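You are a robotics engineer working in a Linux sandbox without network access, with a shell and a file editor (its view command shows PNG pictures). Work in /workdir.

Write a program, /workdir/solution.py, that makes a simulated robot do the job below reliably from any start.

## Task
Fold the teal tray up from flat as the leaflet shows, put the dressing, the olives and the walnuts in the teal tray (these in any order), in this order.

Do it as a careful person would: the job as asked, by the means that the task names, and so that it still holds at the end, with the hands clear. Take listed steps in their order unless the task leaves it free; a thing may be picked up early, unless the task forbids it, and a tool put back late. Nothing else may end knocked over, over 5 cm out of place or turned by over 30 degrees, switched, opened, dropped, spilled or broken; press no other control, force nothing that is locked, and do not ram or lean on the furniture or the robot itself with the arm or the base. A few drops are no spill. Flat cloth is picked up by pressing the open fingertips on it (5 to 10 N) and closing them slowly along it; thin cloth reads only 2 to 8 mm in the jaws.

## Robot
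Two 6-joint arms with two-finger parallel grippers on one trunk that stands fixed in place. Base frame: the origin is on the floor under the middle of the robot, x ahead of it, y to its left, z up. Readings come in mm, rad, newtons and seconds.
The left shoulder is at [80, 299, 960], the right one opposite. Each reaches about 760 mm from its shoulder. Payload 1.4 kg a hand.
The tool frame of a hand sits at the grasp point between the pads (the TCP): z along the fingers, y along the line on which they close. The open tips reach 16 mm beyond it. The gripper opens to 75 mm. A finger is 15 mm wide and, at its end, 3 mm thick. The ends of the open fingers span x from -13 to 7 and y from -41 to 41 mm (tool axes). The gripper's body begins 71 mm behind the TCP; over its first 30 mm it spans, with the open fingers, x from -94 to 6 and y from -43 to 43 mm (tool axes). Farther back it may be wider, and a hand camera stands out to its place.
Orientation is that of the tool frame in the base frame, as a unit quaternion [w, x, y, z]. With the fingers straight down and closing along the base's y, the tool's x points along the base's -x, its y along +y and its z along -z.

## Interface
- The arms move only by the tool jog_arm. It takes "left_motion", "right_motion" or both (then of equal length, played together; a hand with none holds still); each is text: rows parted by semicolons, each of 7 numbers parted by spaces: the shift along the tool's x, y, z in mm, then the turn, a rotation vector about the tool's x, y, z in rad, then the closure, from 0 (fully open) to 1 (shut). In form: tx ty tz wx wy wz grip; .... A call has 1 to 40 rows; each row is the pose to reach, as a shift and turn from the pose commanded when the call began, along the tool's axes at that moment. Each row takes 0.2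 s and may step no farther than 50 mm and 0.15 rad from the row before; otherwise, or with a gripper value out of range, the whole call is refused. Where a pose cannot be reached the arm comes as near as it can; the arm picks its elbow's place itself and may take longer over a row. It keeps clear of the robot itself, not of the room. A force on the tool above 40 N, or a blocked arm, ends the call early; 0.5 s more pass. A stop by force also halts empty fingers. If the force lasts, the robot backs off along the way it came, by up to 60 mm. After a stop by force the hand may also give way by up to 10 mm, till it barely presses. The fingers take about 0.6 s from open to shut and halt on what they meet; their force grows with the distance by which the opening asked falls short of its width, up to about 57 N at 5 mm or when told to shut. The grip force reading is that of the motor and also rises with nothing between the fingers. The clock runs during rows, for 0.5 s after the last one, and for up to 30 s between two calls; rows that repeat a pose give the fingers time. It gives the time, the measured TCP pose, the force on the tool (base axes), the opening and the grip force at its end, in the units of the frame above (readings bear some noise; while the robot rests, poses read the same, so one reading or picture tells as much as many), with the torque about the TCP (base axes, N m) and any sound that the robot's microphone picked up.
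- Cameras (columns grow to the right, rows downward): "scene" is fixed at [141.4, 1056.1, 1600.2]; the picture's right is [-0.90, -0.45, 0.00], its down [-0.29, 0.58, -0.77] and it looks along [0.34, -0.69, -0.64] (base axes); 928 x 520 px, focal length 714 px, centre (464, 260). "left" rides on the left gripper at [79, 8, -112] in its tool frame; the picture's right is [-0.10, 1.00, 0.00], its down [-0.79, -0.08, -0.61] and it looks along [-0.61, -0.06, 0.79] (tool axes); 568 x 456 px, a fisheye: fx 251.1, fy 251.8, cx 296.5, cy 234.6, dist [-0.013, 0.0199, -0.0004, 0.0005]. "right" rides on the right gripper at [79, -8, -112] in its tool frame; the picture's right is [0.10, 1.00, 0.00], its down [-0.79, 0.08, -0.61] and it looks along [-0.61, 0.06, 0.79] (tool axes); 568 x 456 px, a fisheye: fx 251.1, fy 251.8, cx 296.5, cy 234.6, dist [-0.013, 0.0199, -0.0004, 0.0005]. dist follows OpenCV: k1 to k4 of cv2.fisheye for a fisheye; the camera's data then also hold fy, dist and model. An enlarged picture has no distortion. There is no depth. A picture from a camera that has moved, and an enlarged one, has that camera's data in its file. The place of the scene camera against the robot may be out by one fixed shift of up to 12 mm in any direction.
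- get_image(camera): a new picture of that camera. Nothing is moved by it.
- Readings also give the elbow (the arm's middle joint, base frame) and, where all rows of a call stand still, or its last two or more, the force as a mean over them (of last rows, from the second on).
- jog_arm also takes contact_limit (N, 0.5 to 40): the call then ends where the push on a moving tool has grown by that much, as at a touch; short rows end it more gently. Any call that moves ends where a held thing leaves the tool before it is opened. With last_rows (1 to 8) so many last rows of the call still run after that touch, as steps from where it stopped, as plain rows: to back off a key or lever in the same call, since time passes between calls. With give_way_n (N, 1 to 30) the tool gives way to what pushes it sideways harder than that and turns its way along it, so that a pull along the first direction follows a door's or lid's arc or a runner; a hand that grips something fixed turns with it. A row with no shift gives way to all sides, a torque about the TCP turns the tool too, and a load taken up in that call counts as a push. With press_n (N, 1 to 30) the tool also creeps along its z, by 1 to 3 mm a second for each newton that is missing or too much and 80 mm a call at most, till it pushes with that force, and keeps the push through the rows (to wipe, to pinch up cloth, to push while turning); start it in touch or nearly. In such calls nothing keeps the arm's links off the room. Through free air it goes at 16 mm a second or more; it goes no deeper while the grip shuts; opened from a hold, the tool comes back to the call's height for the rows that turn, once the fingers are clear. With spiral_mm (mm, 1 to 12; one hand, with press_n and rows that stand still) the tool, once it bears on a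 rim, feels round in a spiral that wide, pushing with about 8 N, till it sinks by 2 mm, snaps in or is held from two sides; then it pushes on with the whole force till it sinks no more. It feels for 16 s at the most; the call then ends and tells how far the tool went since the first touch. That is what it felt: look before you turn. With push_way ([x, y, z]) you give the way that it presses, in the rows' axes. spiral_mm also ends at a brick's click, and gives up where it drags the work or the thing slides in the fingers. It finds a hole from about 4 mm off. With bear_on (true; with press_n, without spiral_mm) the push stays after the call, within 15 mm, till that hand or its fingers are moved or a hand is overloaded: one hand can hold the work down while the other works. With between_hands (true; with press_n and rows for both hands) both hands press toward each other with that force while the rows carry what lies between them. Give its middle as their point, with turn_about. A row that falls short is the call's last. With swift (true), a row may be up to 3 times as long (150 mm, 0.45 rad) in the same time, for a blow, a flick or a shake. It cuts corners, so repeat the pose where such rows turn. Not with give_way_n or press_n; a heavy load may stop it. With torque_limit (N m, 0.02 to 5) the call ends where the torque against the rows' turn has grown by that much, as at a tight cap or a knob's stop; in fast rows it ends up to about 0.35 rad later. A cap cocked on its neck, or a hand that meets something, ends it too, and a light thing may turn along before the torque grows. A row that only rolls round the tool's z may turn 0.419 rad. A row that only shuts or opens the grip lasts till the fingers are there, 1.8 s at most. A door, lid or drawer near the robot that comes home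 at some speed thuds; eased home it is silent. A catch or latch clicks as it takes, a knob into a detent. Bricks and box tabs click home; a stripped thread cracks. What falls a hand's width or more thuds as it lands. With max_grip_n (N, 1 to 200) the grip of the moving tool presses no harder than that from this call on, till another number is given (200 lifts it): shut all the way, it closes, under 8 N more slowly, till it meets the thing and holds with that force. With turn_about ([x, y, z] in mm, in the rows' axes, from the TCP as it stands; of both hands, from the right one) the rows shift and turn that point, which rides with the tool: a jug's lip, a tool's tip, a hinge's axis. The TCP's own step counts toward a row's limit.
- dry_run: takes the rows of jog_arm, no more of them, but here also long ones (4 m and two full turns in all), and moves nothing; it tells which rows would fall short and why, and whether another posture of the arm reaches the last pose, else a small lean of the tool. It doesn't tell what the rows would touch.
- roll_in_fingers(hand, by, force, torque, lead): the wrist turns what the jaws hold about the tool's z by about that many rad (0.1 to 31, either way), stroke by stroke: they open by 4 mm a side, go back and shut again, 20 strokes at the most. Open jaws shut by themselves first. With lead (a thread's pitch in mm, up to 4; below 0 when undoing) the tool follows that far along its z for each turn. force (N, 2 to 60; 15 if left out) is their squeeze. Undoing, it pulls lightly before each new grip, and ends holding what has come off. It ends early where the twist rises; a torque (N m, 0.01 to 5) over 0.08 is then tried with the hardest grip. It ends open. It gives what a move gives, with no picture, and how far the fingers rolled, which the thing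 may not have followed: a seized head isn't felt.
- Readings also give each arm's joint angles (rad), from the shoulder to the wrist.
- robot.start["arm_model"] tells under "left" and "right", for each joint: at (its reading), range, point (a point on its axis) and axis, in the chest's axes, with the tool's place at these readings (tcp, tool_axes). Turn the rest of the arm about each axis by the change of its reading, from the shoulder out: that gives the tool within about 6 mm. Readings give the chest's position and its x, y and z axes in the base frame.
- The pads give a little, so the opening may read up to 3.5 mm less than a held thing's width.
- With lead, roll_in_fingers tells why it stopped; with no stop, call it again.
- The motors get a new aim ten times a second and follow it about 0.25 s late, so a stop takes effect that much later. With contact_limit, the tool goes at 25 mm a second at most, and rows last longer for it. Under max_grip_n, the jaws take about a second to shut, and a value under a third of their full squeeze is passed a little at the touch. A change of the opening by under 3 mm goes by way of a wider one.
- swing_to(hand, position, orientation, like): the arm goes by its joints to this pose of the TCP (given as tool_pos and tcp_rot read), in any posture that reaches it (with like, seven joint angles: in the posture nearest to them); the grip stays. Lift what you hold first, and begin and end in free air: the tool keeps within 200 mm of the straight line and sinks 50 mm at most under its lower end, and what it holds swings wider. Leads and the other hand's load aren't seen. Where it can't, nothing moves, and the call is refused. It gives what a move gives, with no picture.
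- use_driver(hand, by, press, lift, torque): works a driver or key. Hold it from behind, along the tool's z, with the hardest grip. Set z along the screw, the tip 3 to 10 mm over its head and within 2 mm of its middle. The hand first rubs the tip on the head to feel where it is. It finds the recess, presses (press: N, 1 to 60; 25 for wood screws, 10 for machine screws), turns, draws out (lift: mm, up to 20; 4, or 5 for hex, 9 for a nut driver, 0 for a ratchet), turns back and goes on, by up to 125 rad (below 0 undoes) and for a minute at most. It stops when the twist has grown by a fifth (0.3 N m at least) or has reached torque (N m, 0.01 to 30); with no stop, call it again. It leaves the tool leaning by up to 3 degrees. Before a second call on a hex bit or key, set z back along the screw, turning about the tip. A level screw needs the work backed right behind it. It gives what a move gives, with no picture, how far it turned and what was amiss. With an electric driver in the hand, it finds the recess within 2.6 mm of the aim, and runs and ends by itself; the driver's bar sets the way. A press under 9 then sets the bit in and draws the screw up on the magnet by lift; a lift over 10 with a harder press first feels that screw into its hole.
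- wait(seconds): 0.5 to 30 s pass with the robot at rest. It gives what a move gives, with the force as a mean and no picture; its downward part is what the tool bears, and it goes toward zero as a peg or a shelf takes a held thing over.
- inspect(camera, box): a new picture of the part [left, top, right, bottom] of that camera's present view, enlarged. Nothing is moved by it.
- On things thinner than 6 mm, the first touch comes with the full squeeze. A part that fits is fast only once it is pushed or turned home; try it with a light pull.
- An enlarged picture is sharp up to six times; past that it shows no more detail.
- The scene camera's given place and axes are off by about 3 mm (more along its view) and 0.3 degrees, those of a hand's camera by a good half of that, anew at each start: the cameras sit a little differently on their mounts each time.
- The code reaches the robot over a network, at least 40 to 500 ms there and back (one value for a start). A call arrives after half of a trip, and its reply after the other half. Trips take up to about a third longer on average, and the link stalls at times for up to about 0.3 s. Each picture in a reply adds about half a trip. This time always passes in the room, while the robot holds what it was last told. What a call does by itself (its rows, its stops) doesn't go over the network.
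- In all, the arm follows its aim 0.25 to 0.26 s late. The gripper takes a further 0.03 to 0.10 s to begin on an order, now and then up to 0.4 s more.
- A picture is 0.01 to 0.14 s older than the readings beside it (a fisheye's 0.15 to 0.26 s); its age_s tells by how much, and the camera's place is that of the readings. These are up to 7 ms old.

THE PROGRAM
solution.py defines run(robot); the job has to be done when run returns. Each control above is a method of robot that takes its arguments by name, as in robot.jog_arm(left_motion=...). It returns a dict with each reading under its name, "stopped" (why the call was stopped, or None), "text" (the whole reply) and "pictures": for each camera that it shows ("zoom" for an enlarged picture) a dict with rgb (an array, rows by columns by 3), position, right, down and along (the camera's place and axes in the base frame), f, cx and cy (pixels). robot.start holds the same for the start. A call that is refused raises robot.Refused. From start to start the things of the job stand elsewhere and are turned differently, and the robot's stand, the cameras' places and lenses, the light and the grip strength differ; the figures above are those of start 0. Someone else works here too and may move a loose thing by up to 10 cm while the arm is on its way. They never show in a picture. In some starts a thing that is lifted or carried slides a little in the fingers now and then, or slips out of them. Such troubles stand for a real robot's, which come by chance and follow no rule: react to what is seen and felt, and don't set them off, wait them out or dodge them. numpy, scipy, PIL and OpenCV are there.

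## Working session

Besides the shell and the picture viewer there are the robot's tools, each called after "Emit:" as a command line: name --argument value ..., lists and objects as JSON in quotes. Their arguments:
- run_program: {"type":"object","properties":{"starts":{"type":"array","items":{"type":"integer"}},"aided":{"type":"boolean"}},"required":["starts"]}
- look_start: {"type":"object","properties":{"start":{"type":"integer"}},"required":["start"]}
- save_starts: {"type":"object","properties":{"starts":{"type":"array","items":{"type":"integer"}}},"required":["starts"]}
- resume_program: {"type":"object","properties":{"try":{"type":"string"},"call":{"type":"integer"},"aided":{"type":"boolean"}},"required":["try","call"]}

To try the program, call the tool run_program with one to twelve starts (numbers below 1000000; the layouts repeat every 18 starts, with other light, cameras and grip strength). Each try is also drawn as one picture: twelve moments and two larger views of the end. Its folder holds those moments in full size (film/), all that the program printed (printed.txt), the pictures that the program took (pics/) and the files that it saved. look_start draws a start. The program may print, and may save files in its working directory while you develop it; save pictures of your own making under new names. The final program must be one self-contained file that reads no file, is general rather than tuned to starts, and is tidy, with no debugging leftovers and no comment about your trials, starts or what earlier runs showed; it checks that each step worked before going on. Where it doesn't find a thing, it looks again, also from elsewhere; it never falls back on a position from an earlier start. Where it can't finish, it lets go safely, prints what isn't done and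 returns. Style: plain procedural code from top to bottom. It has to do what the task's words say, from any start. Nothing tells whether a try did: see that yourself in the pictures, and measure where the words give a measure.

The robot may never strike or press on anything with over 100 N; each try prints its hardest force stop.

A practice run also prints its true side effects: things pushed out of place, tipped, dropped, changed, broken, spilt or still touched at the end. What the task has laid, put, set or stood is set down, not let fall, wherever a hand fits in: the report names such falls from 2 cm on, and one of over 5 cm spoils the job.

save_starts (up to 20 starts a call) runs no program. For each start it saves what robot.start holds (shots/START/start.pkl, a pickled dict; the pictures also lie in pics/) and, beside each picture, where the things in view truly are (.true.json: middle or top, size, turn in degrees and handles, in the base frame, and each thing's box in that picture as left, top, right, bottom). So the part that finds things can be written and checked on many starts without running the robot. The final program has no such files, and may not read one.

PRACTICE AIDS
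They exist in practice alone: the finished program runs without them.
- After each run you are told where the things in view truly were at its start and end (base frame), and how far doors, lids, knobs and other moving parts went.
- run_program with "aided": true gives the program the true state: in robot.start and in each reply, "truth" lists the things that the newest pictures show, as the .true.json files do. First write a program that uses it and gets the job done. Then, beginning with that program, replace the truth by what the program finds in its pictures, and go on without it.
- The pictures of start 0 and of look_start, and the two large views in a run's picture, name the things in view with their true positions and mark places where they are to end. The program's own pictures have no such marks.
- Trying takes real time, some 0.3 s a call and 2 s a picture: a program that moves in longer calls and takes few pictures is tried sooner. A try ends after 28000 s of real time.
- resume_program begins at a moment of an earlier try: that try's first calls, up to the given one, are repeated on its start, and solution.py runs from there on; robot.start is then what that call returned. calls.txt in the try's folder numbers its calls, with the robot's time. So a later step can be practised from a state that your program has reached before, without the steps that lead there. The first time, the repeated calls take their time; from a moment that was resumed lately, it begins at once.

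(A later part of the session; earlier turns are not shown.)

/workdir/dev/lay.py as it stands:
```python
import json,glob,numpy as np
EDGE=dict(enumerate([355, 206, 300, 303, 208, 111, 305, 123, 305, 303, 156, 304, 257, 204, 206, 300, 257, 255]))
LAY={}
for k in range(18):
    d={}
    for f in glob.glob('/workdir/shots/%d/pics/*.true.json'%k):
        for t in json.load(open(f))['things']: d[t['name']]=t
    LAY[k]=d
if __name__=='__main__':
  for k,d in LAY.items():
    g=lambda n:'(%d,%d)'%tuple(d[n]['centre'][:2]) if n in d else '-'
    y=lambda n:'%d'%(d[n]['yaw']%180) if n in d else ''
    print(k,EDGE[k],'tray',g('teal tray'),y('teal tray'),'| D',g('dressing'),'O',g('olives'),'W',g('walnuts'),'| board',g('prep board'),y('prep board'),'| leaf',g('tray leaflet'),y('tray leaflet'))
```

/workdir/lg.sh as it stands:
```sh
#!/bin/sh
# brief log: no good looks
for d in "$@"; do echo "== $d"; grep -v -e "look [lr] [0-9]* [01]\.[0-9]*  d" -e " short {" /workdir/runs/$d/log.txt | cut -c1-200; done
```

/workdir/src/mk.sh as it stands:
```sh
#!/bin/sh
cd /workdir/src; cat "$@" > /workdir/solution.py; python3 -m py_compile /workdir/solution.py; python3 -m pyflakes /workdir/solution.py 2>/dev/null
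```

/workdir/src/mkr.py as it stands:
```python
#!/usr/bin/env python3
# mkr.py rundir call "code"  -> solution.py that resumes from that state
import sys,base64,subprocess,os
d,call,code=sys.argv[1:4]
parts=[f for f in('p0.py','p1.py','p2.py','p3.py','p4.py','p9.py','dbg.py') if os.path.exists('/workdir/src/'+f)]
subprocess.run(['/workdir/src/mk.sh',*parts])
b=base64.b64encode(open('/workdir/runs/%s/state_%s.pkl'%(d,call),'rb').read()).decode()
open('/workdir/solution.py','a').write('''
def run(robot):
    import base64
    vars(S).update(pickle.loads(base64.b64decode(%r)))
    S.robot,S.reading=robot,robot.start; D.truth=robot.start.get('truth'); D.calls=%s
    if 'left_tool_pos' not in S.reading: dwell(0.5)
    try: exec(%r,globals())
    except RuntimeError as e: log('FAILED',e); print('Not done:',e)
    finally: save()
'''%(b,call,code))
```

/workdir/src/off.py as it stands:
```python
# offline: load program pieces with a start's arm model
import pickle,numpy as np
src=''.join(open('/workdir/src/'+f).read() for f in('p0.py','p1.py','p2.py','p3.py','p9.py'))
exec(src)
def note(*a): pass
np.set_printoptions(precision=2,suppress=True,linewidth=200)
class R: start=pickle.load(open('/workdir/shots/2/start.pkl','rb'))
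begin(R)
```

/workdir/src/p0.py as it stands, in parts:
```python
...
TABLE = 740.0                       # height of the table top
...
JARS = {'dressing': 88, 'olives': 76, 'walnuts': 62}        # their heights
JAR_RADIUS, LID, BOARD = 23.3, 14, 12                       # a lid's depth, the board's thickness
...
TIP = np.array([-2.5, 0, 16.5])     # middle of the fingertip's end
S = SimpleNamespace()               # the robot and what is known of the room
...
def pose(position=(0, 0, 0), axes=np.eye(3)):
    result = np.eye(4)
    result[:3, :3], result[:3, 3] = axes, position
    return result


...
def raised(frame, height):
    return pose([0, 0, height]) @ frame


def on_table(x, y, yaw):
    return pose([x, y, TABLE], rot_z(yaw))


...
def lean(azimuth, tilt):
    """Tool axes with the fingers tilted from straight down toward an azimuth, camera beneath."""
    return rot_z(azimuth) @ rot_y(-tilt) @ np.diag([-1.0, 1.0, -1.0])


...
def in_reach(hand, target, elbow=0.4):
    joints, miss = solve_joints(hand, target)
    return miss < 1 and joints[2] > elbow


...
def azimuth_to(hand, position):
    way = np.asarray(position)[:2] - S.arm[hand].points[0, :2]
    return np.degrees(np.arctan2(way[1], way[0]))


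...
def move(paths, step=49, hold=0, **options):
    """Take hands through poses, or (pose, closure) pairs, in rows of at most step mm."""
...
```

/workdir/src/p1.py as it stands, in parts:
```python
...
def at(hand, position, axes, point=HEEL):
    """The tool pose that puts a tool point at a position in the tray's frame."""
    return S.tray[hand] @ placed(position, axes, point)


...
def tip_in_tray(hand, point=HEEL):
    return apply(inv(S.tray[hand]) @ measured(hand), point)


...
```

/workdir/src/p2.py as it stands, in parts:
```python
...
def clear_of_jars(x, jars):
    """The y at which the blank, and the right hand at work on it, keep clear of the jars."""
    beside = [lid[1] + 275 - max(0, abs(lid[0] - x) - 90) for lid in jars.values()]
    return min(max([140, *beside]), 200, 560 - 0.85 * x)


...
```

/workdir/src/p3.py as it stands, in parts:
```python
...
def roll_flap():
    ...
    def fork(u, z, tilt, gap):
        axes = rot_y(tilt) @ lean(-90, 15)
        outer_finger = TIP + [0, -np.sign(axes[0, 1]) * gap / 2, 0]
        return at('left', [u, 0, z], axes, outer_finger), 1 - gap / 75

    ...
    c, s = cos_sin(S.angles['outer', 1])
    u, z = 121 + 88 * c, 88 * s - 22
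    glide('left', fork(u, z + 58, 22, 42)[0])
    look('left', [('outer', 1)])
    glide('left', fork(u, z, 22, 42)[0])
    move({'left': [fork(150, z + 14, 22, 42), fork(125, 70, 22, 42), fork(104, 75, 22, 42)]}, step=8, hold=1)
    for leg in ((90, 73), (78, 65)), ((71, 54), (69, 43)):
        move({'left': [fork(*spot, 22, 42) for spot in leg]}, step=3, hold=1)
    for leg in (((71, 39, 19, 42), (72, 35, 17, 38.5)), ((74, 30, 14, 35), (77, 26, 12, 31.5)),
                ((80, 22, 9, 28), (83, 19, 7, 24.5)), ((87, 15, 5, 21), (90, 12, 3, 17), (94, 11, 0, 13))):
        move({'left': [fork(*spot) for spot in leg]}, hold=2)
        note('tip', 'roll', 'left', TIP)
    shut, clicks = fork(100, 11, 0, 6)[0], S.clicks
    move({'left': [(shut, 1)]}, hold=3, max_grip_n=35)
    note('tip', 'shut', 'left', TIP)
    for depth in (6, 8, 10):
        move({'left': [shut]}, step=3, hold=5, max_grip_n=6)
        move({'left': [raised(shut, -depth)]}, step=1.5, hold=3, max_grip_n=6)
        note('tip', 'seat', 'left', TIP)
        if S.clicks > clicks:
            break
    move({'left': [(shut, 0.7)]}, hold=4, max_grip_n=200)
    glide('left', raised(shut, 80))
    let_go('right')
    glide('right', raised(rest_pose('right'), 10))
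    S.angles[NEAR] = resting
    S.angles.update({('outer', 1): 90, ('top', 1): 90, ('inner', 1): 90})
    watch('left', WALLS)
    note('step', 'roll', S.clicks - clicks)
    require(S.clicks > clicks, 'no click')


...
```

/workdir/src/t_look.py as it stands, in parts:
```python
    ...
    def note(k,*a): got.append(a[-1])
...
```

View /tmp/m.png

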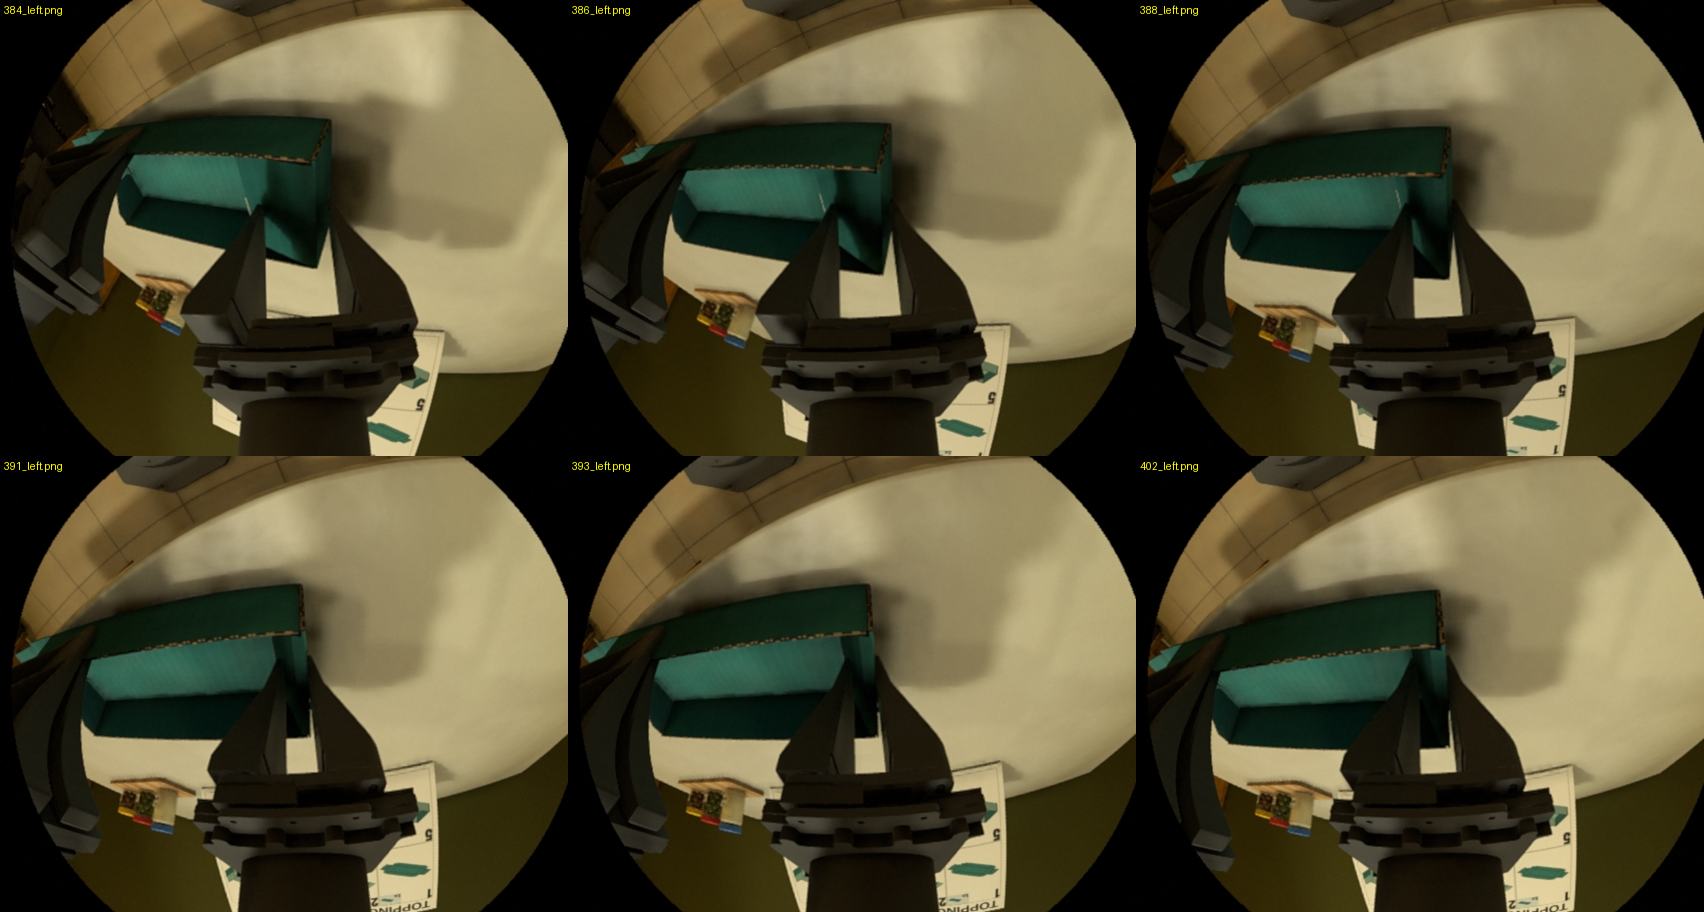

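```bash
cd /workdir/runs; for r in 053 054 055 056; do echo == $r; cut -c1-210 ${r}_start2/printed.txt | tail -22; done; tail -22 056_start2/solution.py
```

```text
== 053
look left 174 174 0.28 tip in tray [123.    5.5  73.9] {('wall', 1): 79, ('wall', -1): 86, ('ear', 1, 1): 95, ('ear', 1, -1): 88}
[425, 121, 741] -82 t0| W 83 84 | +e 95 88 o0 t-0 i-0 | -e -0 -1 o0 t-0 i-0
look left 134 152 0.49 tip in tray [17.  45.6 74.7] {('wall', 1): 84, ('wall', -1): 85}
look left 137 152 0.55 tip in tray [17.  48.2 70.9] {('wall', 1): 84, ('wall', -1): 85}
grip l tip [14.9 45.4 13.1] cmd [15. 47. 14.] F [-0.6  0.1  0.4] gap 1.0 [424, 120, 741] -82 t0| W 90 84 | +e 95 88 o0 t-0 i-0 | -e -0 -1 o0 t-0 i-0
tipped l tip [83.8 45.6 97.9] cmd [86.5 45.4 92.1] F [-0.9  0.5  5.1] gap 1.0 [413, 185, 841] -83 t70| W 90 84 | +e 94 87 o71 t1 i1 | -e -0 -1 o0 t-0 i-0
down l tip [13.6 46.5 15.1] cmd [14.9 45.4 13.1] F [-0.3  1.8  3. ] gap 1.0 [423, 120, 743] -82 t1| W 90 84 | +e 94 87 o38 t1 i0 | -e -0 -1 o1 t-0 i-0
look left 138 152 0.49 tip in tray [15.4 47.3 83.2] {('wall', 1): 85, ('wall', -1): 83, ('outer', 1): 38}
[423, 120, 741] -82 t0| W 83 84 | +e 94 87 o38 t1 i0 | -e -0 -1 o1 t-0 i-0
look left 185 190 0.25 tip in tray [203.6   1.9  98. ] {('wall', 1): 109, ('wall', -1): 84, ('outer', 1): 38}
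look right 107 126 0.5 tip in tray [-41.6 -15.9 112.3] {('wall', 1): 112, ('wall', -1): 63, ('outer', 1): 38}
look right 81 92 0.43 tip in tray [-31.3   0.3  68.4] {('wall', 1): 85, ('wall', -1): 86, ('outer', 1): 38}
look right 83 92 0.52 tip in tray [-36.4  -1.1  60.8] {('wall', 1): 84, ('wall', -1): 85, ('outer', 1): 43}
press r tip [-43.2   2.   -2.6] cmd [-65.7  17.6 -21. ] F [-1.7  0.7 19.4] gap 0.0 [423, 120, 741] -82 t0| W 83 84 | +e 94 87 o38 t1 i0 | -e -0 -1 o1 t-0 i-0
look left 127 144 0.39 tip in tray [222.3  34.7  26. ] {('wall', 1): 62, ('wall', -1): 114, ('outer', 1): 43}
up l tip [112.   -0.8  65.8] cmd [106.   0.  68.] F [ 1.5 -1.  -0.6] gap 37.9 [423, 120, 741] -82 t0| W 83 84 | +e 110 112 o93 t15 i12 | -e -0 -1 o1 t-0 i-0
over l tip [82.2 -2.  43.9] cmd [77.9 -0.  43. ] F [ 2.7 -0.3  5.1] gap 38.2 [423, 120, 741] -82 t0| W 78 78 | +e 130 130 o99 t72 i14 | -e -0 -1 o1 t-0 i-0
in l tip [93.2  0.3 26.3] cmd [88.1 -0.  14.1] F [ 7.   4.8 32.3] gap 23.8 [423, 120, 741] -82 t0| W 76 76 | +e 123 123 o98 t48 i68 | -e -0 -1 o1 t-0 i-0
near l tip [98.9  1.7 25.4] cmd [93.4  0.  13. ] F [ 5.   4.9 33.7] gap 19.1 [424, 120, 741] -82 t0| W 75 75 | +e 114 114 o97 t9 i114 | -e -0 -1 o1 t-0 i-0
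shut l tip [114.5  -2.2  19. ] cmd [99.9  0.  13. ] F [ 6.4  1.1 13.2] gap 6.2 [424, 120, 741] -82 t0| W 74 74 | +e 90 90 o91 t51 i128 | -e -0 -1 o1 t-0 i-0
open l tip [98.  -2.5 15.1] cmd [91.7  0.  13. ] F [1.4 0.5 3.8] gap 22.6 [424, 120, 741] -82 t0| W 74 74 | +e 97 97 o92 t40 i111 | -e -0 -1 o1 t-0 i-0
end l tip [94.4 -0.2 92.3] cmd [91.   1.5 93. ] F [-2.2 -1.7 -1.1] gap 22.3 [424, 120, 741] -82 t0| W 74 74 | +e 95 88 o55 t28 i68 | -e -0 -1 o1 t-0 i-0
== 054
look left 137 153 0.5 tip in tray [15.5 47.7 82.7] {('wall', 1): 84, ('wall', -1): 84}
look right 131 138 0.53 tip in tray [-32.1  51.  109.8] {('outer', 1): 38}
look right 118 127 0.58 tip in tray [-30.8  47.5  62.2] {('wall', 1): 82, ('wall', -1): 84}
grab r tip [-29.9  47.3  12.1] cmd [-30.  48.  12.] F [0.  0.1 1.3] gap 1.0 [426, 121, 741] -82 t0| W 90 84 | +e 94 87 o38 t1 i0 | -
look left 144 144 0.31 tip in tray [145.7   4.1  98.4] {('outer', 1): 38}
look left 174 176 0.28 tip in tray [211.2   2.3  78.5] {('outer', 1): 38}
up l tip [105.7  -1.2  75.2] cmd [104.  -0.  75.] F [-0.3 -1.3 -0.8] gap 42.0 [426, 120, 741] -82 t0| W 90 84 | +e 94 90 o90 t4 i3 | -
45 l tip [80.9 -1.3 65.1] cmd [78. -0. 65.] F [ 1.8 -0.2  0.9] gap 42.0 [426, 120, 741] -82 t0| W 90 84 | +e 94 92 o91 t40 i13 |
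90 l tip [67.7 -1.5 44.3] cmd [69.  0. 43.] F [-0.1  0.3  1.5] gap 42.0 [426, 120, 741] -82 t0| W 90 84 | +e 94 91 o91 t80 i10 |
105 l tip [70.  -1.8 36.6] cmd [72.1 -0.  35. ] F [1.8 2.  1.7] gap 38.2 [426, 120, 741] -82 t0| W 90 84 | +e 94 91 o91 t92 i11 |
125 l tip [75.2 -2.2 27.9] cmd [76.9 -0.  26. ] F [0.  1.8 1.5] gap 31.7 [426, 120, 741] -82 t0| W 90 84 | +e 94 90 o91 t97 i24 |
145 l tip [82.1 -2.6 20.8] cmd [83.2 -0.  19. ] F [0.3 1.2 2.7] gap 24.0 [426, 120, 741] -82 t0| W 90 85 | +e 94 90 o90 t100 i41 
near l tip [91.9 -2.6 18.2] cmd [95.  0. 16.] F [ 1.1 -1.1  1.5] gap 13.4 [426, 119, 741] -82 t1| W 91 85 | +e 94 90 o91 t95 i66 |
shut l tip [92.  -2.8 18.3] cmd [96.2 -0.  16. ] F [-0.9 -0.9  0.6] gap 13.7 [426, 119, 741] -82 t0| W 91 85 | +e 94 90 o90 t96 i66 |
seat l tip [91.8 -2.1 14.9] cmd [95.9 -0.   6. ] F [ 1.6  2.5 20. ] gap 14.2 [426, 119, 741] -82 t0| W 90 85 | +e 94 90 o90 t96 i66 |
open l tip [88.4 -0.7 15.8] cmd [91.9 -0.  14. ] F [ 0.2  0.3 -0.4] gap 22.2 [426, 120, 741] -82 t0| W 90 84 | +e 89 89 o89 t94 i61 |
end l tip [89.1 -1.1 93.4] cmd [90.6 -0.3 94. ] F [ 0.8 -0.2 -1.1] gap 22.1 [426, 121, 741] -82 t0| W 83 84 | +e 89 88 o52 t55 i36 |
== 055
look left 141 155 0.51 tip in tray [15.4 47.6 82.7] {('wall', 1): 84, ('wall', -1): 84}
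look right 128 136 0.56 tip in tray [-31.   50.8 109.5] {('outer', 1): 37}
look right 121 134 0.57 tip in tray [-30.1  48.4  61.7] {('wall', 1): 82, ('wall', -1): 85}
grab r tip [-30.   48.8   9.4] cmd [-30.  48.  12.] F [ 1.1 -2.1 -0. ] gap 1.0 [425, 120, 741] -82 t0| W 90 84 | +e 94 87 o38 t1 i0 | -e -0 -1 
look left 141 143 0.3 tip in tray [146.9   4.5  97.6] {('outer', 1): 38}
look left 176 178 0.26 tip in tray [210.8   1.8  78.6] {('outer', 1): 38}
145 l tip [81.2 -2.3 22.2] cmd [83. -0. 19.] F [0.9 2.  2.1] gap 24.5 [425, 119, 741] -82 t0| W 90 85 | +e 94 90 o90 t99 i37 | -e -0 -
near l tip [90.4 -2.4 14.7] cmd [93.2  0.  11. ] F [2.2 2.4 2. ] gap 14.6 [425, 119, 741] -83 t0| W 90 85 | +e 93 90 o91 t97 i63 | -e -0 -
shut l tip [99.2 -2.3 14.9] cmd [100.  -0.  11.] F [-1.1 -3.4  4.5] gap 6.1 [426, 119, 741] -83 t0| W 90 84 | +e 89 89 o90 t74 i106 | -e -0 
seat l tip [99.5 -1.7 13.1] cmd [100.1  -0.    3. ] F [ 1.7  4.5 22.9] gap 5.8 [426, 118, 741] -83 t0| W 90 84 | +e 90 90 o90 t74 i106 | -e -0 
open l tip [94.4 -0.8 13. ] cmd [95.6  0.  12. ] F [ 0.4 -0.3 -0.5] gap 14.9 [425, 120, 741] -82 t0| W 90 84 | +e 89 89 o89 t76 i92 | -e -0 -
open l tip [86.9 -0.7 13.5] cmd [88.1  0.  12. ] F [-0.3 -1.1  0.1] gap 29.9 [425, 120, 741] -82 t0| W 90 84 | +e 89 89 o88 t73 i81 | -e -0 -
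end l tip [86.2 -0.  91.7] cmd [86.8  0.3 92. ] F [ 0.4  0.3 -0.1] gap 29.9 [425, 120, 741] -82 t0| W 83 84 | +e 89 87 o52 t55 i58 | -e -0 -
== 056
12 [407.7 218.9 772.9] [-1.6, 1.9, 4.6] 6.2 13.2  [426, 119, 741] -83 t0| W 90 84 | +e 90 90 o90 t74 i106 | -e -0 
7 [407.8 219.2 772.8] [1.3, 1.1, 4.5] 6.4 6.6  [426, 119, 741] -83 t0| W 90 84 | +e 89 89 o90 t77 i104 | -e -0 
4 [407.7 219.2 772.8] [0.4, -0.4, 4.6] 6.4 6.8  [426, 119, 741] -83 t0| W 90 84 | +e 89 89 o90 t77 i104 | -e -0 
   ! ['heard: click']
down [407.9 219.6 768.6] [-1.2, 0.6, 9.5] 6.4 7.1 1, 959.8]
chest axes: [[1.0, 0.0, 0.0001], [0.0, 1.0, 0.0001], [-0.0001, -0.0001, 1.0]]
heard: click [426, 119, 741] -83 t0| W 90 84 | +e 90 90 o90 t90 i91 | -e -0 -
up [407.5 219.6 770.4] [1.8, 0.2, 1.1] 6.4 7.1  [425, 119, 741] -82 t0| W 90 84 | +e 89 89 o90 t90 i91 | -e -0 -
down [407.2 220.7 768.5] [-1.0, 0.0, 8.9] 6.4 7.5  [425, 119, 741] -82 t0| W 90 84 | +e 90 90 o90 t90 i91 | -e -0 -
open [405.5 220.  770.1] [1.4, -0.7, -0.9] 22.4 0.0  [425, 119, 741] -82 t0| W 90 84 | +e 89 89 o89 t88 i90 | -e -0 -
    go(**{h:(P(100,12,0,6)[0],0.6)},hold=2); rep('open')
    glide(h,up(S.cmd[h],80)); letgo(o); rep('end')
SH=[]
def snap(h,off=(4,0,16.5),half=110):
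    c=pic(h); q=project(c,xf(meas(h),off)).astype(int)
    im=np.pad(c['rgb'],((200,200),(200,200),(0,0)))[q[1]+200-int(half*.8):q[1]+200+int(half*.8),q[0]+200-half:q[0]+200+half]
    SH.append(cv2.resize((255*(im/255.)**0.7).astype(np.uint8),(375,300),interpolation=cv2.INTER_CUBIC))
    L=SH+[SH[0]*0]*(-len(SH)%4)
    cv2.imwrite('z.png',np.vstack([np.hstack(L[i:i+4]) for i in range(0,len(L),4)])[...,::-1])
def resume(robot):
    init(robot); B=trayframe(); S.B={'left':B,'right':B}; S.a.update(tang())
def run(robot):
    resume(robot); S.w=64; sync(); h='left'; S.grip[h]=1
    def rep(t): print(t,meas(h)[:3,3],S.r[h+'_wrist_force'],S.r[h+'_finger_gap'],S.r[h+'_gripper_force'],S.r['text'][-100:] if 'click' in S.r['text'] else '', (pic(h),angles()[:64])[1])
    T=S.cmd[h]
    for n in(12,7,4):
        go(left=T,hold=6,max_grip_n=n); rep(n)
    go(left=up(T,-6),step=1.5,hold=3,max_grip_n=6); rep('down')
    go(left=up(T,0),step=3,hold=1,max_grip_n=3); rep('up')
    go(left=up(T,-6),step=1.5,hold=3,max_grip_n=10); rep('down')
    q=project(pic(h),xf(meas(h),MID)).astype(int); took(S.robot.inspect(camera=h,box=[int(q[0]-70),int(q[1]-130),int(q[0]+70),int(q[1]+30)]))
    go(left=(T,0.7),hold=5,max_grip_n=200); rep('open')
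```

```bash
cd /workdir/src; python3 - <<'E'
p=open('p3.py').read()
a=p.index("    for leg in (((71, 39, 19, 42)"); b=p.index("    move({'left': [(shut, 0.7)]}")
p=p[:a]+'''    for leg in (((71, 39, 19, 42), (72, 35, 17, 38.5)), ((74, 30, 14, 35), (77, 26, 12, 31.5)),
                ((79, 20, 8, 28), (81, 14, 4, 25)), ((82, 8, 0, 25), (82, 3, 0, 25), (82, -1, 0, 25))):
        move({'left': [fork(*spot) for spot in leg]}, hold=2)
        note('tip', 'roll', 'left', TIP)
    floor, clicks = tip_in_tray('left', TIP)[2], S.clicks
    move({'left': [(fork(101, floor, 0, 6)[0], 1)]}, hold=3, max_grip_n=35)
    note('tip', 'shut', 'left', TIP)
    shut = fork(100, floor + 9, 0, 6)[0]
    for depth in (7, 9, 11):
        move({'left': [fork(97, floor, 0, 10)]}, hold=2, max_grip_n=200)
        move({'left': [fork(97, floor + 9, 0, 10)]}, step=3, hold=1)
        note('tip', 'risen', 'left', TIP)
        move({'left': [(shut, 1)]}, hold=3, max_grip_n=25)
        note('tip', 'again', 'left', TIP)
        move({'left': [shut]}, hold=5, max_grip_n=6)
        move({'left': [raised(shut, -depth)]}, step=1.5, hold=3, max_grip_n=6)
        note('tip', 'seat', 'left', TIP)
        if S.clicks > clicks:
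            break
'''+p[b:]
p=p.replace("outer_finger","leading")
open('p3.py','w').write(p)
E
./mkr.py 061_start2 319 "
st=on_table(376,140,78)
roll_flap()
bring(st,True)
repeat_until(('outer', 1), 18, crease_flap)
roll_flap()
"
```

```text
(no output)
```

Emit:
resume_program --try "061_start2" --call 319 --aided true

```text
start 2: the program ran to its end; ended at 712 s after 144 calls; force stops 0; side effects: none; picture: runs/062_start2/film.png
truly, at the start (base frame, mm): teal tray middle [413.0, 118.0, 741.0], turned -82.0 degrees; dressing middle [659.0, -130.0, 796.0], turned -46.0 degrees; teal tray inside top [417.0, 118.0, 742.0], turned -82.0 degrees; olives middle [667.0, -209.0, 790.0], turned -38.0 degrees; walnuts middle [675.0, -289.0, 783.0], turned -30.0 degrees; teal tray front wall middle [347.0, 109.0, 741.0], turned to -0.0 degrees (shut 90.0, open 0.0); teal tray left front ear middle [332.0, 230.0, 741.0], turned to 0.0 degrees (shut 90.0, open 0.0); teal tray right front ear middle [365.0, -12.0, 741.0], turned to 0.0 degrees (shut 90.0, open 0.0); teal tray left outer wall middle [396.0, 244.0, 741.0], turned to 0.0 degrees (shut 90.0, open 0.0); teal tray right outer wall middle [431.0, -8.0, 741.0], turned to 0.0 degrees (shut 90.0, open 0.0); teal tray left wall top middle [393.0, 267.0, 741.0], turned to -0.0 degrees (shut 90.0, open 0.0); teal tray right wall top middle [434.0, -31.0, 741.0], turned to -0.0 degrees (shut 90.0, open 0.0); teal tray back wall middle [480.0, 127.0, 741.0], turned to -0.0 degrees (shut 90.0, open 0.0); teal tray left inner wall middle [390.0, 289.0, 741.0], turned to -0.0 degrees (shut 90.0, open 0.0); teal tray right inner wall middle [437.0, -53.0, 741.0], turned to -0.0 degrees (shut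 90.0, open 0.0); teal tray left back ear middle [461.0, 248.0, 741.0], turned to 0.0 degrees (shut 90.0, open 0.0)
truly, at the end (base frame, mm): teal tray middle [374.0, 150.0, 741.0], turned -104.0 degrees; dressing middle [659.0, -130.0, 796.0], turned -46.0 degrees; teal tray inside top [378.0, 149.0, 742.0], turned -104.0 degrees; olives middle [667.0, -209.0, 790.0], turned -38.0 degrees; walnuts middle [675.0, -289.0, 783.0], turned -30.0 degrees; teal tray left wall top middle [400.0, 251.0, 783.0], turned to 87.0 degrees (shut 90.0, open 0.0); teal tray right wall top middle [349.0, 49.0, 783.0], turned to 86.7 degrees (shut 90.0, open 0.0); teal tray left inner wall middle [399.0, 248.0, 763.0], turned to 92.0 degrees (shut 90.0, open 0.0); teal tray left outer wall middle [400.0, 253.0, 762.0], turned to 89.3 degrees (shut 90.0, open 0.0); teal tray right inner wall middle [349.0, 52.0, 763.0], turned to 92.2 degrees (shut 90.0, open 0.0); teal tray left front ear middle [373.0, 257.0, 760.0], turned to 89.3 degrees (shut 90.0, open 0.0); teal tray left back ear middle [426.0, 244.0, 761.0], turned to 89.3 degrees (shut 90.0, open 0.0); teal tray right outer wall middle [348.0, 47.0, 762.0], turned to 89.3 degrees (shut 90.0, open 0.0); teal tray right front ear middle [323.0, 56.0, 760.0], turned to 89.3 degrees (shut 90.0, open 0.0); teal tray right back ear middle [375.0, 43.0, 761.0], turned to 89.3 degrees (shut 90.0, open 0.0); teal tray front wall middle [329.0, 161.0, 762.0], turned to 89.8 degrees (shut 90.0, open 0.0)
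truly, parts that move: teal tray front wall turns from 90 (shut) to 0 (open) degrees: -0 at the start, -0 to 91.8 on the way, 89.8 at the end; teal tray left front ear turns from 90 (shut) to 0 (open) degrees: 0 at the start, 0 to 97 on the way, 89.3 at the end; teal tray right front ear turns from 90 (shut) to 0 (open) degrees: 0 at the start, 0 to 91.9 on the way, 89.3 at the end; teal tray left outer wall turns from 90 (shut) to 0 (open) degrees: 0 at the start, 0 to 90.7 on the way, 89.3 at the end; teal tray right outer wall turns from 90 (shut) to 0 (open) degrees: 0 at the start, 0 to 90.7 on the way, 89.3 at the end; teal tray left wall top turns from 90 (shut) to 0 (open) degrees: -0 at the start, -0 to 102.2 on the way, 87 at the end; teal tray right wall top turns from 90 (shut) to 0 (open) degrees: -0 at the start, -0 to 103.2 on the way, 86.7 at the end; teal tray back wall turns from 90 (shut) to 0 (open) degrees: -0 at the start, -0 to 91.4 on the way, 89.6 at the end
```

```bash
cd /workdir; ./lg.sh 062_start2
```

```text
== 062_start2
330 511s    pinch r [-29.  47.  13.] c [-30.  47.  13.] F [-2.  1. -0.] g 1.0 (375 147 y76 t0) W 87 90 |91 96 o29 t1 i1 |97 91 o0 t-0 i?
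339 526s    roll l [89.  0. 31.] c [90.  0. 29.] F [0. 2. 1.] g 38.8 (374 147 y75 t0) W 87 90 |92 96 o91 t84 i17 |97 91 o0 t-0 i?
341 527s    roll l [91.  1. 24.] c [92.  0. 23.] F [-0.  0.  2.] g 31.0 (374 147 y75 t0) W 87 90 |92 95 o91 t102 i17 |97 91 o0 t-0 i?
343 528s    roll l [93.  1. 16.] c [93.  0. 13.] F [ 0. -0.  1.] g 25.3 (374 147 y75 t0) W 87 90 |91 95 o91 t103 i38 |97 91 o0 t-0 i?
345 530s    roll l [93.  1.  0.] c [95. -0. -1.] F [ 0. -1.  1.] g 25.3 (374 147 y75 t0) W 87 90 |90 94 o91 t103 i52 |97 91 o0 t-0 i?
347 532s    shut l [103.   1.   0.] c [104.  -0.   0.] F [0. 4. 0.] g 5.6 (375 147 y75 t0) W 87 90 |90 90 o90 t73 i108 |97 91 o0 t-0 i?
350 534s    risen l [102.   2.   9.] c [102.   0.   9.] F [ 1.  1. -1.] g 9.4 (375 147 y75 t1) W 87 91 |89 89 o89 t75 i102 |97 91 o0 t-0 i?
352 536s    again l [103.   1.  10.] c [103.   0.   9.] F [ 1.  1. -0.] g 5.8 (375 148 y75 t1) W 86 91 |90 90 o90 t71 i110 |97 91 o0 t-0 i?
355 540s    seat l [103.   2.   6.] c [103.  -0.   2.] F [1. 1. 7.] g 6.2 (375 147 y75 t0) W 86 90 |90 90 o90 t77 i103 |97 91 o0 t-0 i?
358 543s    risen l [102.   1.   9.] c [102.   0.   9.] F [ 0. -0. -1.] g 10.3 (375 147 y75 t0) W 86 90 |89 89 o89 t81 i98 |97 91 o0 t-0 i?
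360 544s    again l [102.   1.   9.] c [103.   0.   9.] F [ 1.  2. -2.] g 6.0 (375 147 y75 t0) W 86 90 |90 90 o90 t82 i99 |97 91 o0 t-0 i?
362 549s   ! ['heard: click']
363 549s    seat l [103.   1.   3.] c [103.  -0.   0.] F [-0.  1. 10.] g 6.2 (375 147 y75 t0) W 86 90 |90 90 o90 t88 i93 |97 91 o0 t-0 i?
371 562s STEP roll 1 est W 90 90 |85 86 o90 t90 i90 |85 87 o0 t0 i0 TRUE (375 147 y75 t0) W 86 90 |89 89 o89 t87 i92 |97 91 o0 t-0 i?
372 566s mark bring [ 0. -5. -0.] 181.96928850054627 (375 147 y75 t0) W 86 90 |89 89 o89 t87 i92 |97 91 o0 t-0 i?
379 574s    pinch l [-29.  47.  13.] c [-30.  46.  13.] F [-0.  1.  1.] g 1.0 (374 147 y75 t0) W 86 90 |89 89 o89 t87 i92 |97 91 o0 t-0 i?
384 588s    carried l [ 25. -46.  16.] c [ 27. -46.  13.] F [-1.  0. 11.] g 1.0 (375 148 y76 t1) W 90 86 |91 97 o1 t0 i92 |89 89 o89 t87 i92
388 593s mark bring [ 3. -3. -0.] 1.9312712945675798 (375 148 y76 t0) W 86 90 |89 89 o89 t87 i92 |97 91 o1 t0 i92
405 619s    pinch l [14. 48. 12.] c [15. 47. 13.] F [-1.  0.  1.] g 1.0 (370 149 y76 t0) W 90 91 |91 97 o1 t0 i0 |89 89 o89 t87 i92
408 630s    tipped l [65. 47. 82.] c [64. 47. 84.] F [-1.  1.  1.] g 1.0 (384 198 y77 t55) W 90 91 |91 96 o54 t2 i1 |89 89 o89 t87 i92
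413 641s STEP crease_flap ('outer', 1) est W 92 91 |87 85 o29 t0 i0 |86 85 o90 t90 i90 TRUE (371 151 y76 t0) W 90 91 |91 96 o28 t1 i1 |89 89 o89 t87 i92
422 657s    pinch r [-30.  44.  12.] c [-30.  46.  13.] F [-0.  1.  1.] g 1.0 (373 151 y76 t1) W 90 91 |91 96 o28 t1 i1 |89 89 o89 t87 i92
431 672s    roll l [88. -1. 28.] c [90.  0. 29.] F [ 1. -2.  0.] g 38.6 (373 150 y76 t0) W 90 90 |91 96 o91 t86 i16 |89 89 o89 t87 i92
433 674s    roll l [91. -1. 23.] c [92. -0. 23.] F [ 1. -2.  1.] g 31.7 (373 150 y76 t0) W 90 90 |91 96 o91 t102 i16 |89 89 o89 t87 i92
435 676s    roll l [94. -2. 13.] c [93.  0. 13.] F [1. 1. 2.] g 25.0 (373 150 y76 t0) W 90 90 |91 91 o89 t100 i44 |89 89 o89 t87 i92
437 677s    roll l [95. -1. -2.] c [95. -0. -1.] F [-1. -0.  1.] g 25.0 (373 150 y76 t0) W 90 90 |90 91 o89 t101 i54 |89 89 o89 t87 i92
439 679s    shut l [104.  -1.  -2.] c [104.  -0.  -2.] F [0. 3. 2.] g 5.8 (374 150 y76 t0) W 90 90 |90 90 o90 t73 i108 |89 89 o89 t87 i92
442 683s    risen l [103.  -1.   6.] c [102.   0.   7.] F [ 1. -0. -2.] g 9.5 (375 152 y76 t2) W 90 92 |90 89 o89 t75 i102 |89 89 o89 t87 i92
444 685s    again l [105.  -1.   6.] c [103.  -0.   7.] F [ 1. -0.  0.] g 5.8 (375 152 y76 t2) W 90 92 |90 90 o90 t70 i110 |89 89 o89 t87 i92
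447 689s    seat l [103.  -1.   1.] c [103.   0.   0.] F [1. 1. 4.] g 6.2 (374 150 y76 t0) W 90 90 |90 90 o90 t71 i110 |89 89 o89 t87 i92
450 692s    risen l [102.  -2.   6.] c [102.   0.   7.] F [-1.  1.  0.] g 10.4 (374 151 y76 t1) W 90 91 |90 89 o89 t74 i100 |89 89 o89 t87 i92
452 694s    again l [103.  -1.   6.] c [103.  -0.   7.] F [ 1.  1. -0.] g 5.9 (374 151 y76 t1) W 90 91 |90 90 o90 t73 i107 |89 89 o89 t87 i92
454 698s   ! ['heard: click']
455 698s    seat l [103.  -1.   1.] c [103.   0.  -2.] F [-0.  2.  9.] g 6.2 (374 150 y76 t0) W 90 90 |90 90 o90 t88 i92 |89 89 o89 t87 i92
463 712s STEP roll 1 est W 92 90 |87 85 o90 t90 i90 |86 85 o90 t90 i90 TRUE (374 150 y76 t0) W 90 90 |89 89 o89 t87 i92 |89 89 o89 t87 i92
```

```bash
cd /workdir/src; cat > t_jar.py <<'E'
exec(open('off.py').read())
import sys; sys.path.insert(0,'/workdir/dev')
from lay import LAY
EDGE=[355,206,300,303,208,155,305,155,305,303,156,304,257,204,206,300,257,255]
def least(f):
    return next((t for t in range(0,70,2) if f(t)),None)
for k,d in LAY.items():
    jars={n:np.r_[d[n]['centre'][:2],TABLE+BOARD+JARS[n]] for n in JARS}
    S.edge=EDGE[k]; x=max(S.edge+107,345); y=clear_of_jars(x,jars); tray=on_table(max(S.edge+70,350),y,78); S.tray={'right':tray}
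    order=sorted(jars,key=lambda n:np.linalg.norm(jars[n][:2]-[60,-300])); out=[]
    for n,u in zip(order,(60,0,-60)):
        l=jars[n]; az=azimuth_to('right',l)
        a=least(lambda t:all(in_reach('right',pose(l+[0,0,z],lean(az,t)),0.35) for z in(-20,40)))
        b=least(lambda t:all(in_reach('right',at('right',[u,0,JARS[n]+z],lean(-15,t),np.zeros(3)),0.35) for z in(-20,45)))
        out.append('%s %s/%s'%(n[0],a,b))
    print(k,tray[:2,3].round(),out)
E
python3 t_jar.py
```

```text
0 [425. 167.] ['d 0/42', 'o 12/30', 'w 28/16']
1 [350. 140.] ['w 0/26', 'o 0/14', 'd 0/2']
2 [370. 140.] ['o 34/30', 'w 34/16', 'd 38/4']
3 [373. 140.] ['w 0/30', 'o 0/18', 'd 12/6']
4 [350. 140.] ['d 0/28', 'o 0/14', 'w 0/0']
5 [350. 171.] ['o 0/34', 'd 0/22', 'w 0/6']
6 [375. 140.] ['d 0/32', 'o 16/18', 'w 32/4']
7 [350. 140.] ['d 0/28', 'o 0/14', 'w 0/0']
8 [375. 140.] ['d 0/32', 'o 0/18', 'w 14/4']
9 [373. 187.] ['d 0/40', 'o 0/26', 'w 2/12']
10 [350. 140.] ['d 0/28', 'o 0/14', 'w 0/0']
11 [374. 140.] ['w 0/30', 'o 0/18', 'd 10/6']
12 [350. 140.] ['w 0/26', 'o 0/14', 'd 0/2']
13 [350. 140.] ['w 0/26', 'o 0/14', 'd 10/2']
14 [350. 140.] ['w 0/26', 'o 0/14', 'd 0/2']
15 [370. 140.] ['w 16/28', 'o 34/16', 'd 54/4']
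16 [350. 140.] ['d 0/28', 'o 0/14', 'w 0/0']
17 [350. 140.] ['d 2/28', 'o 18/14', 'w 32/0']
```

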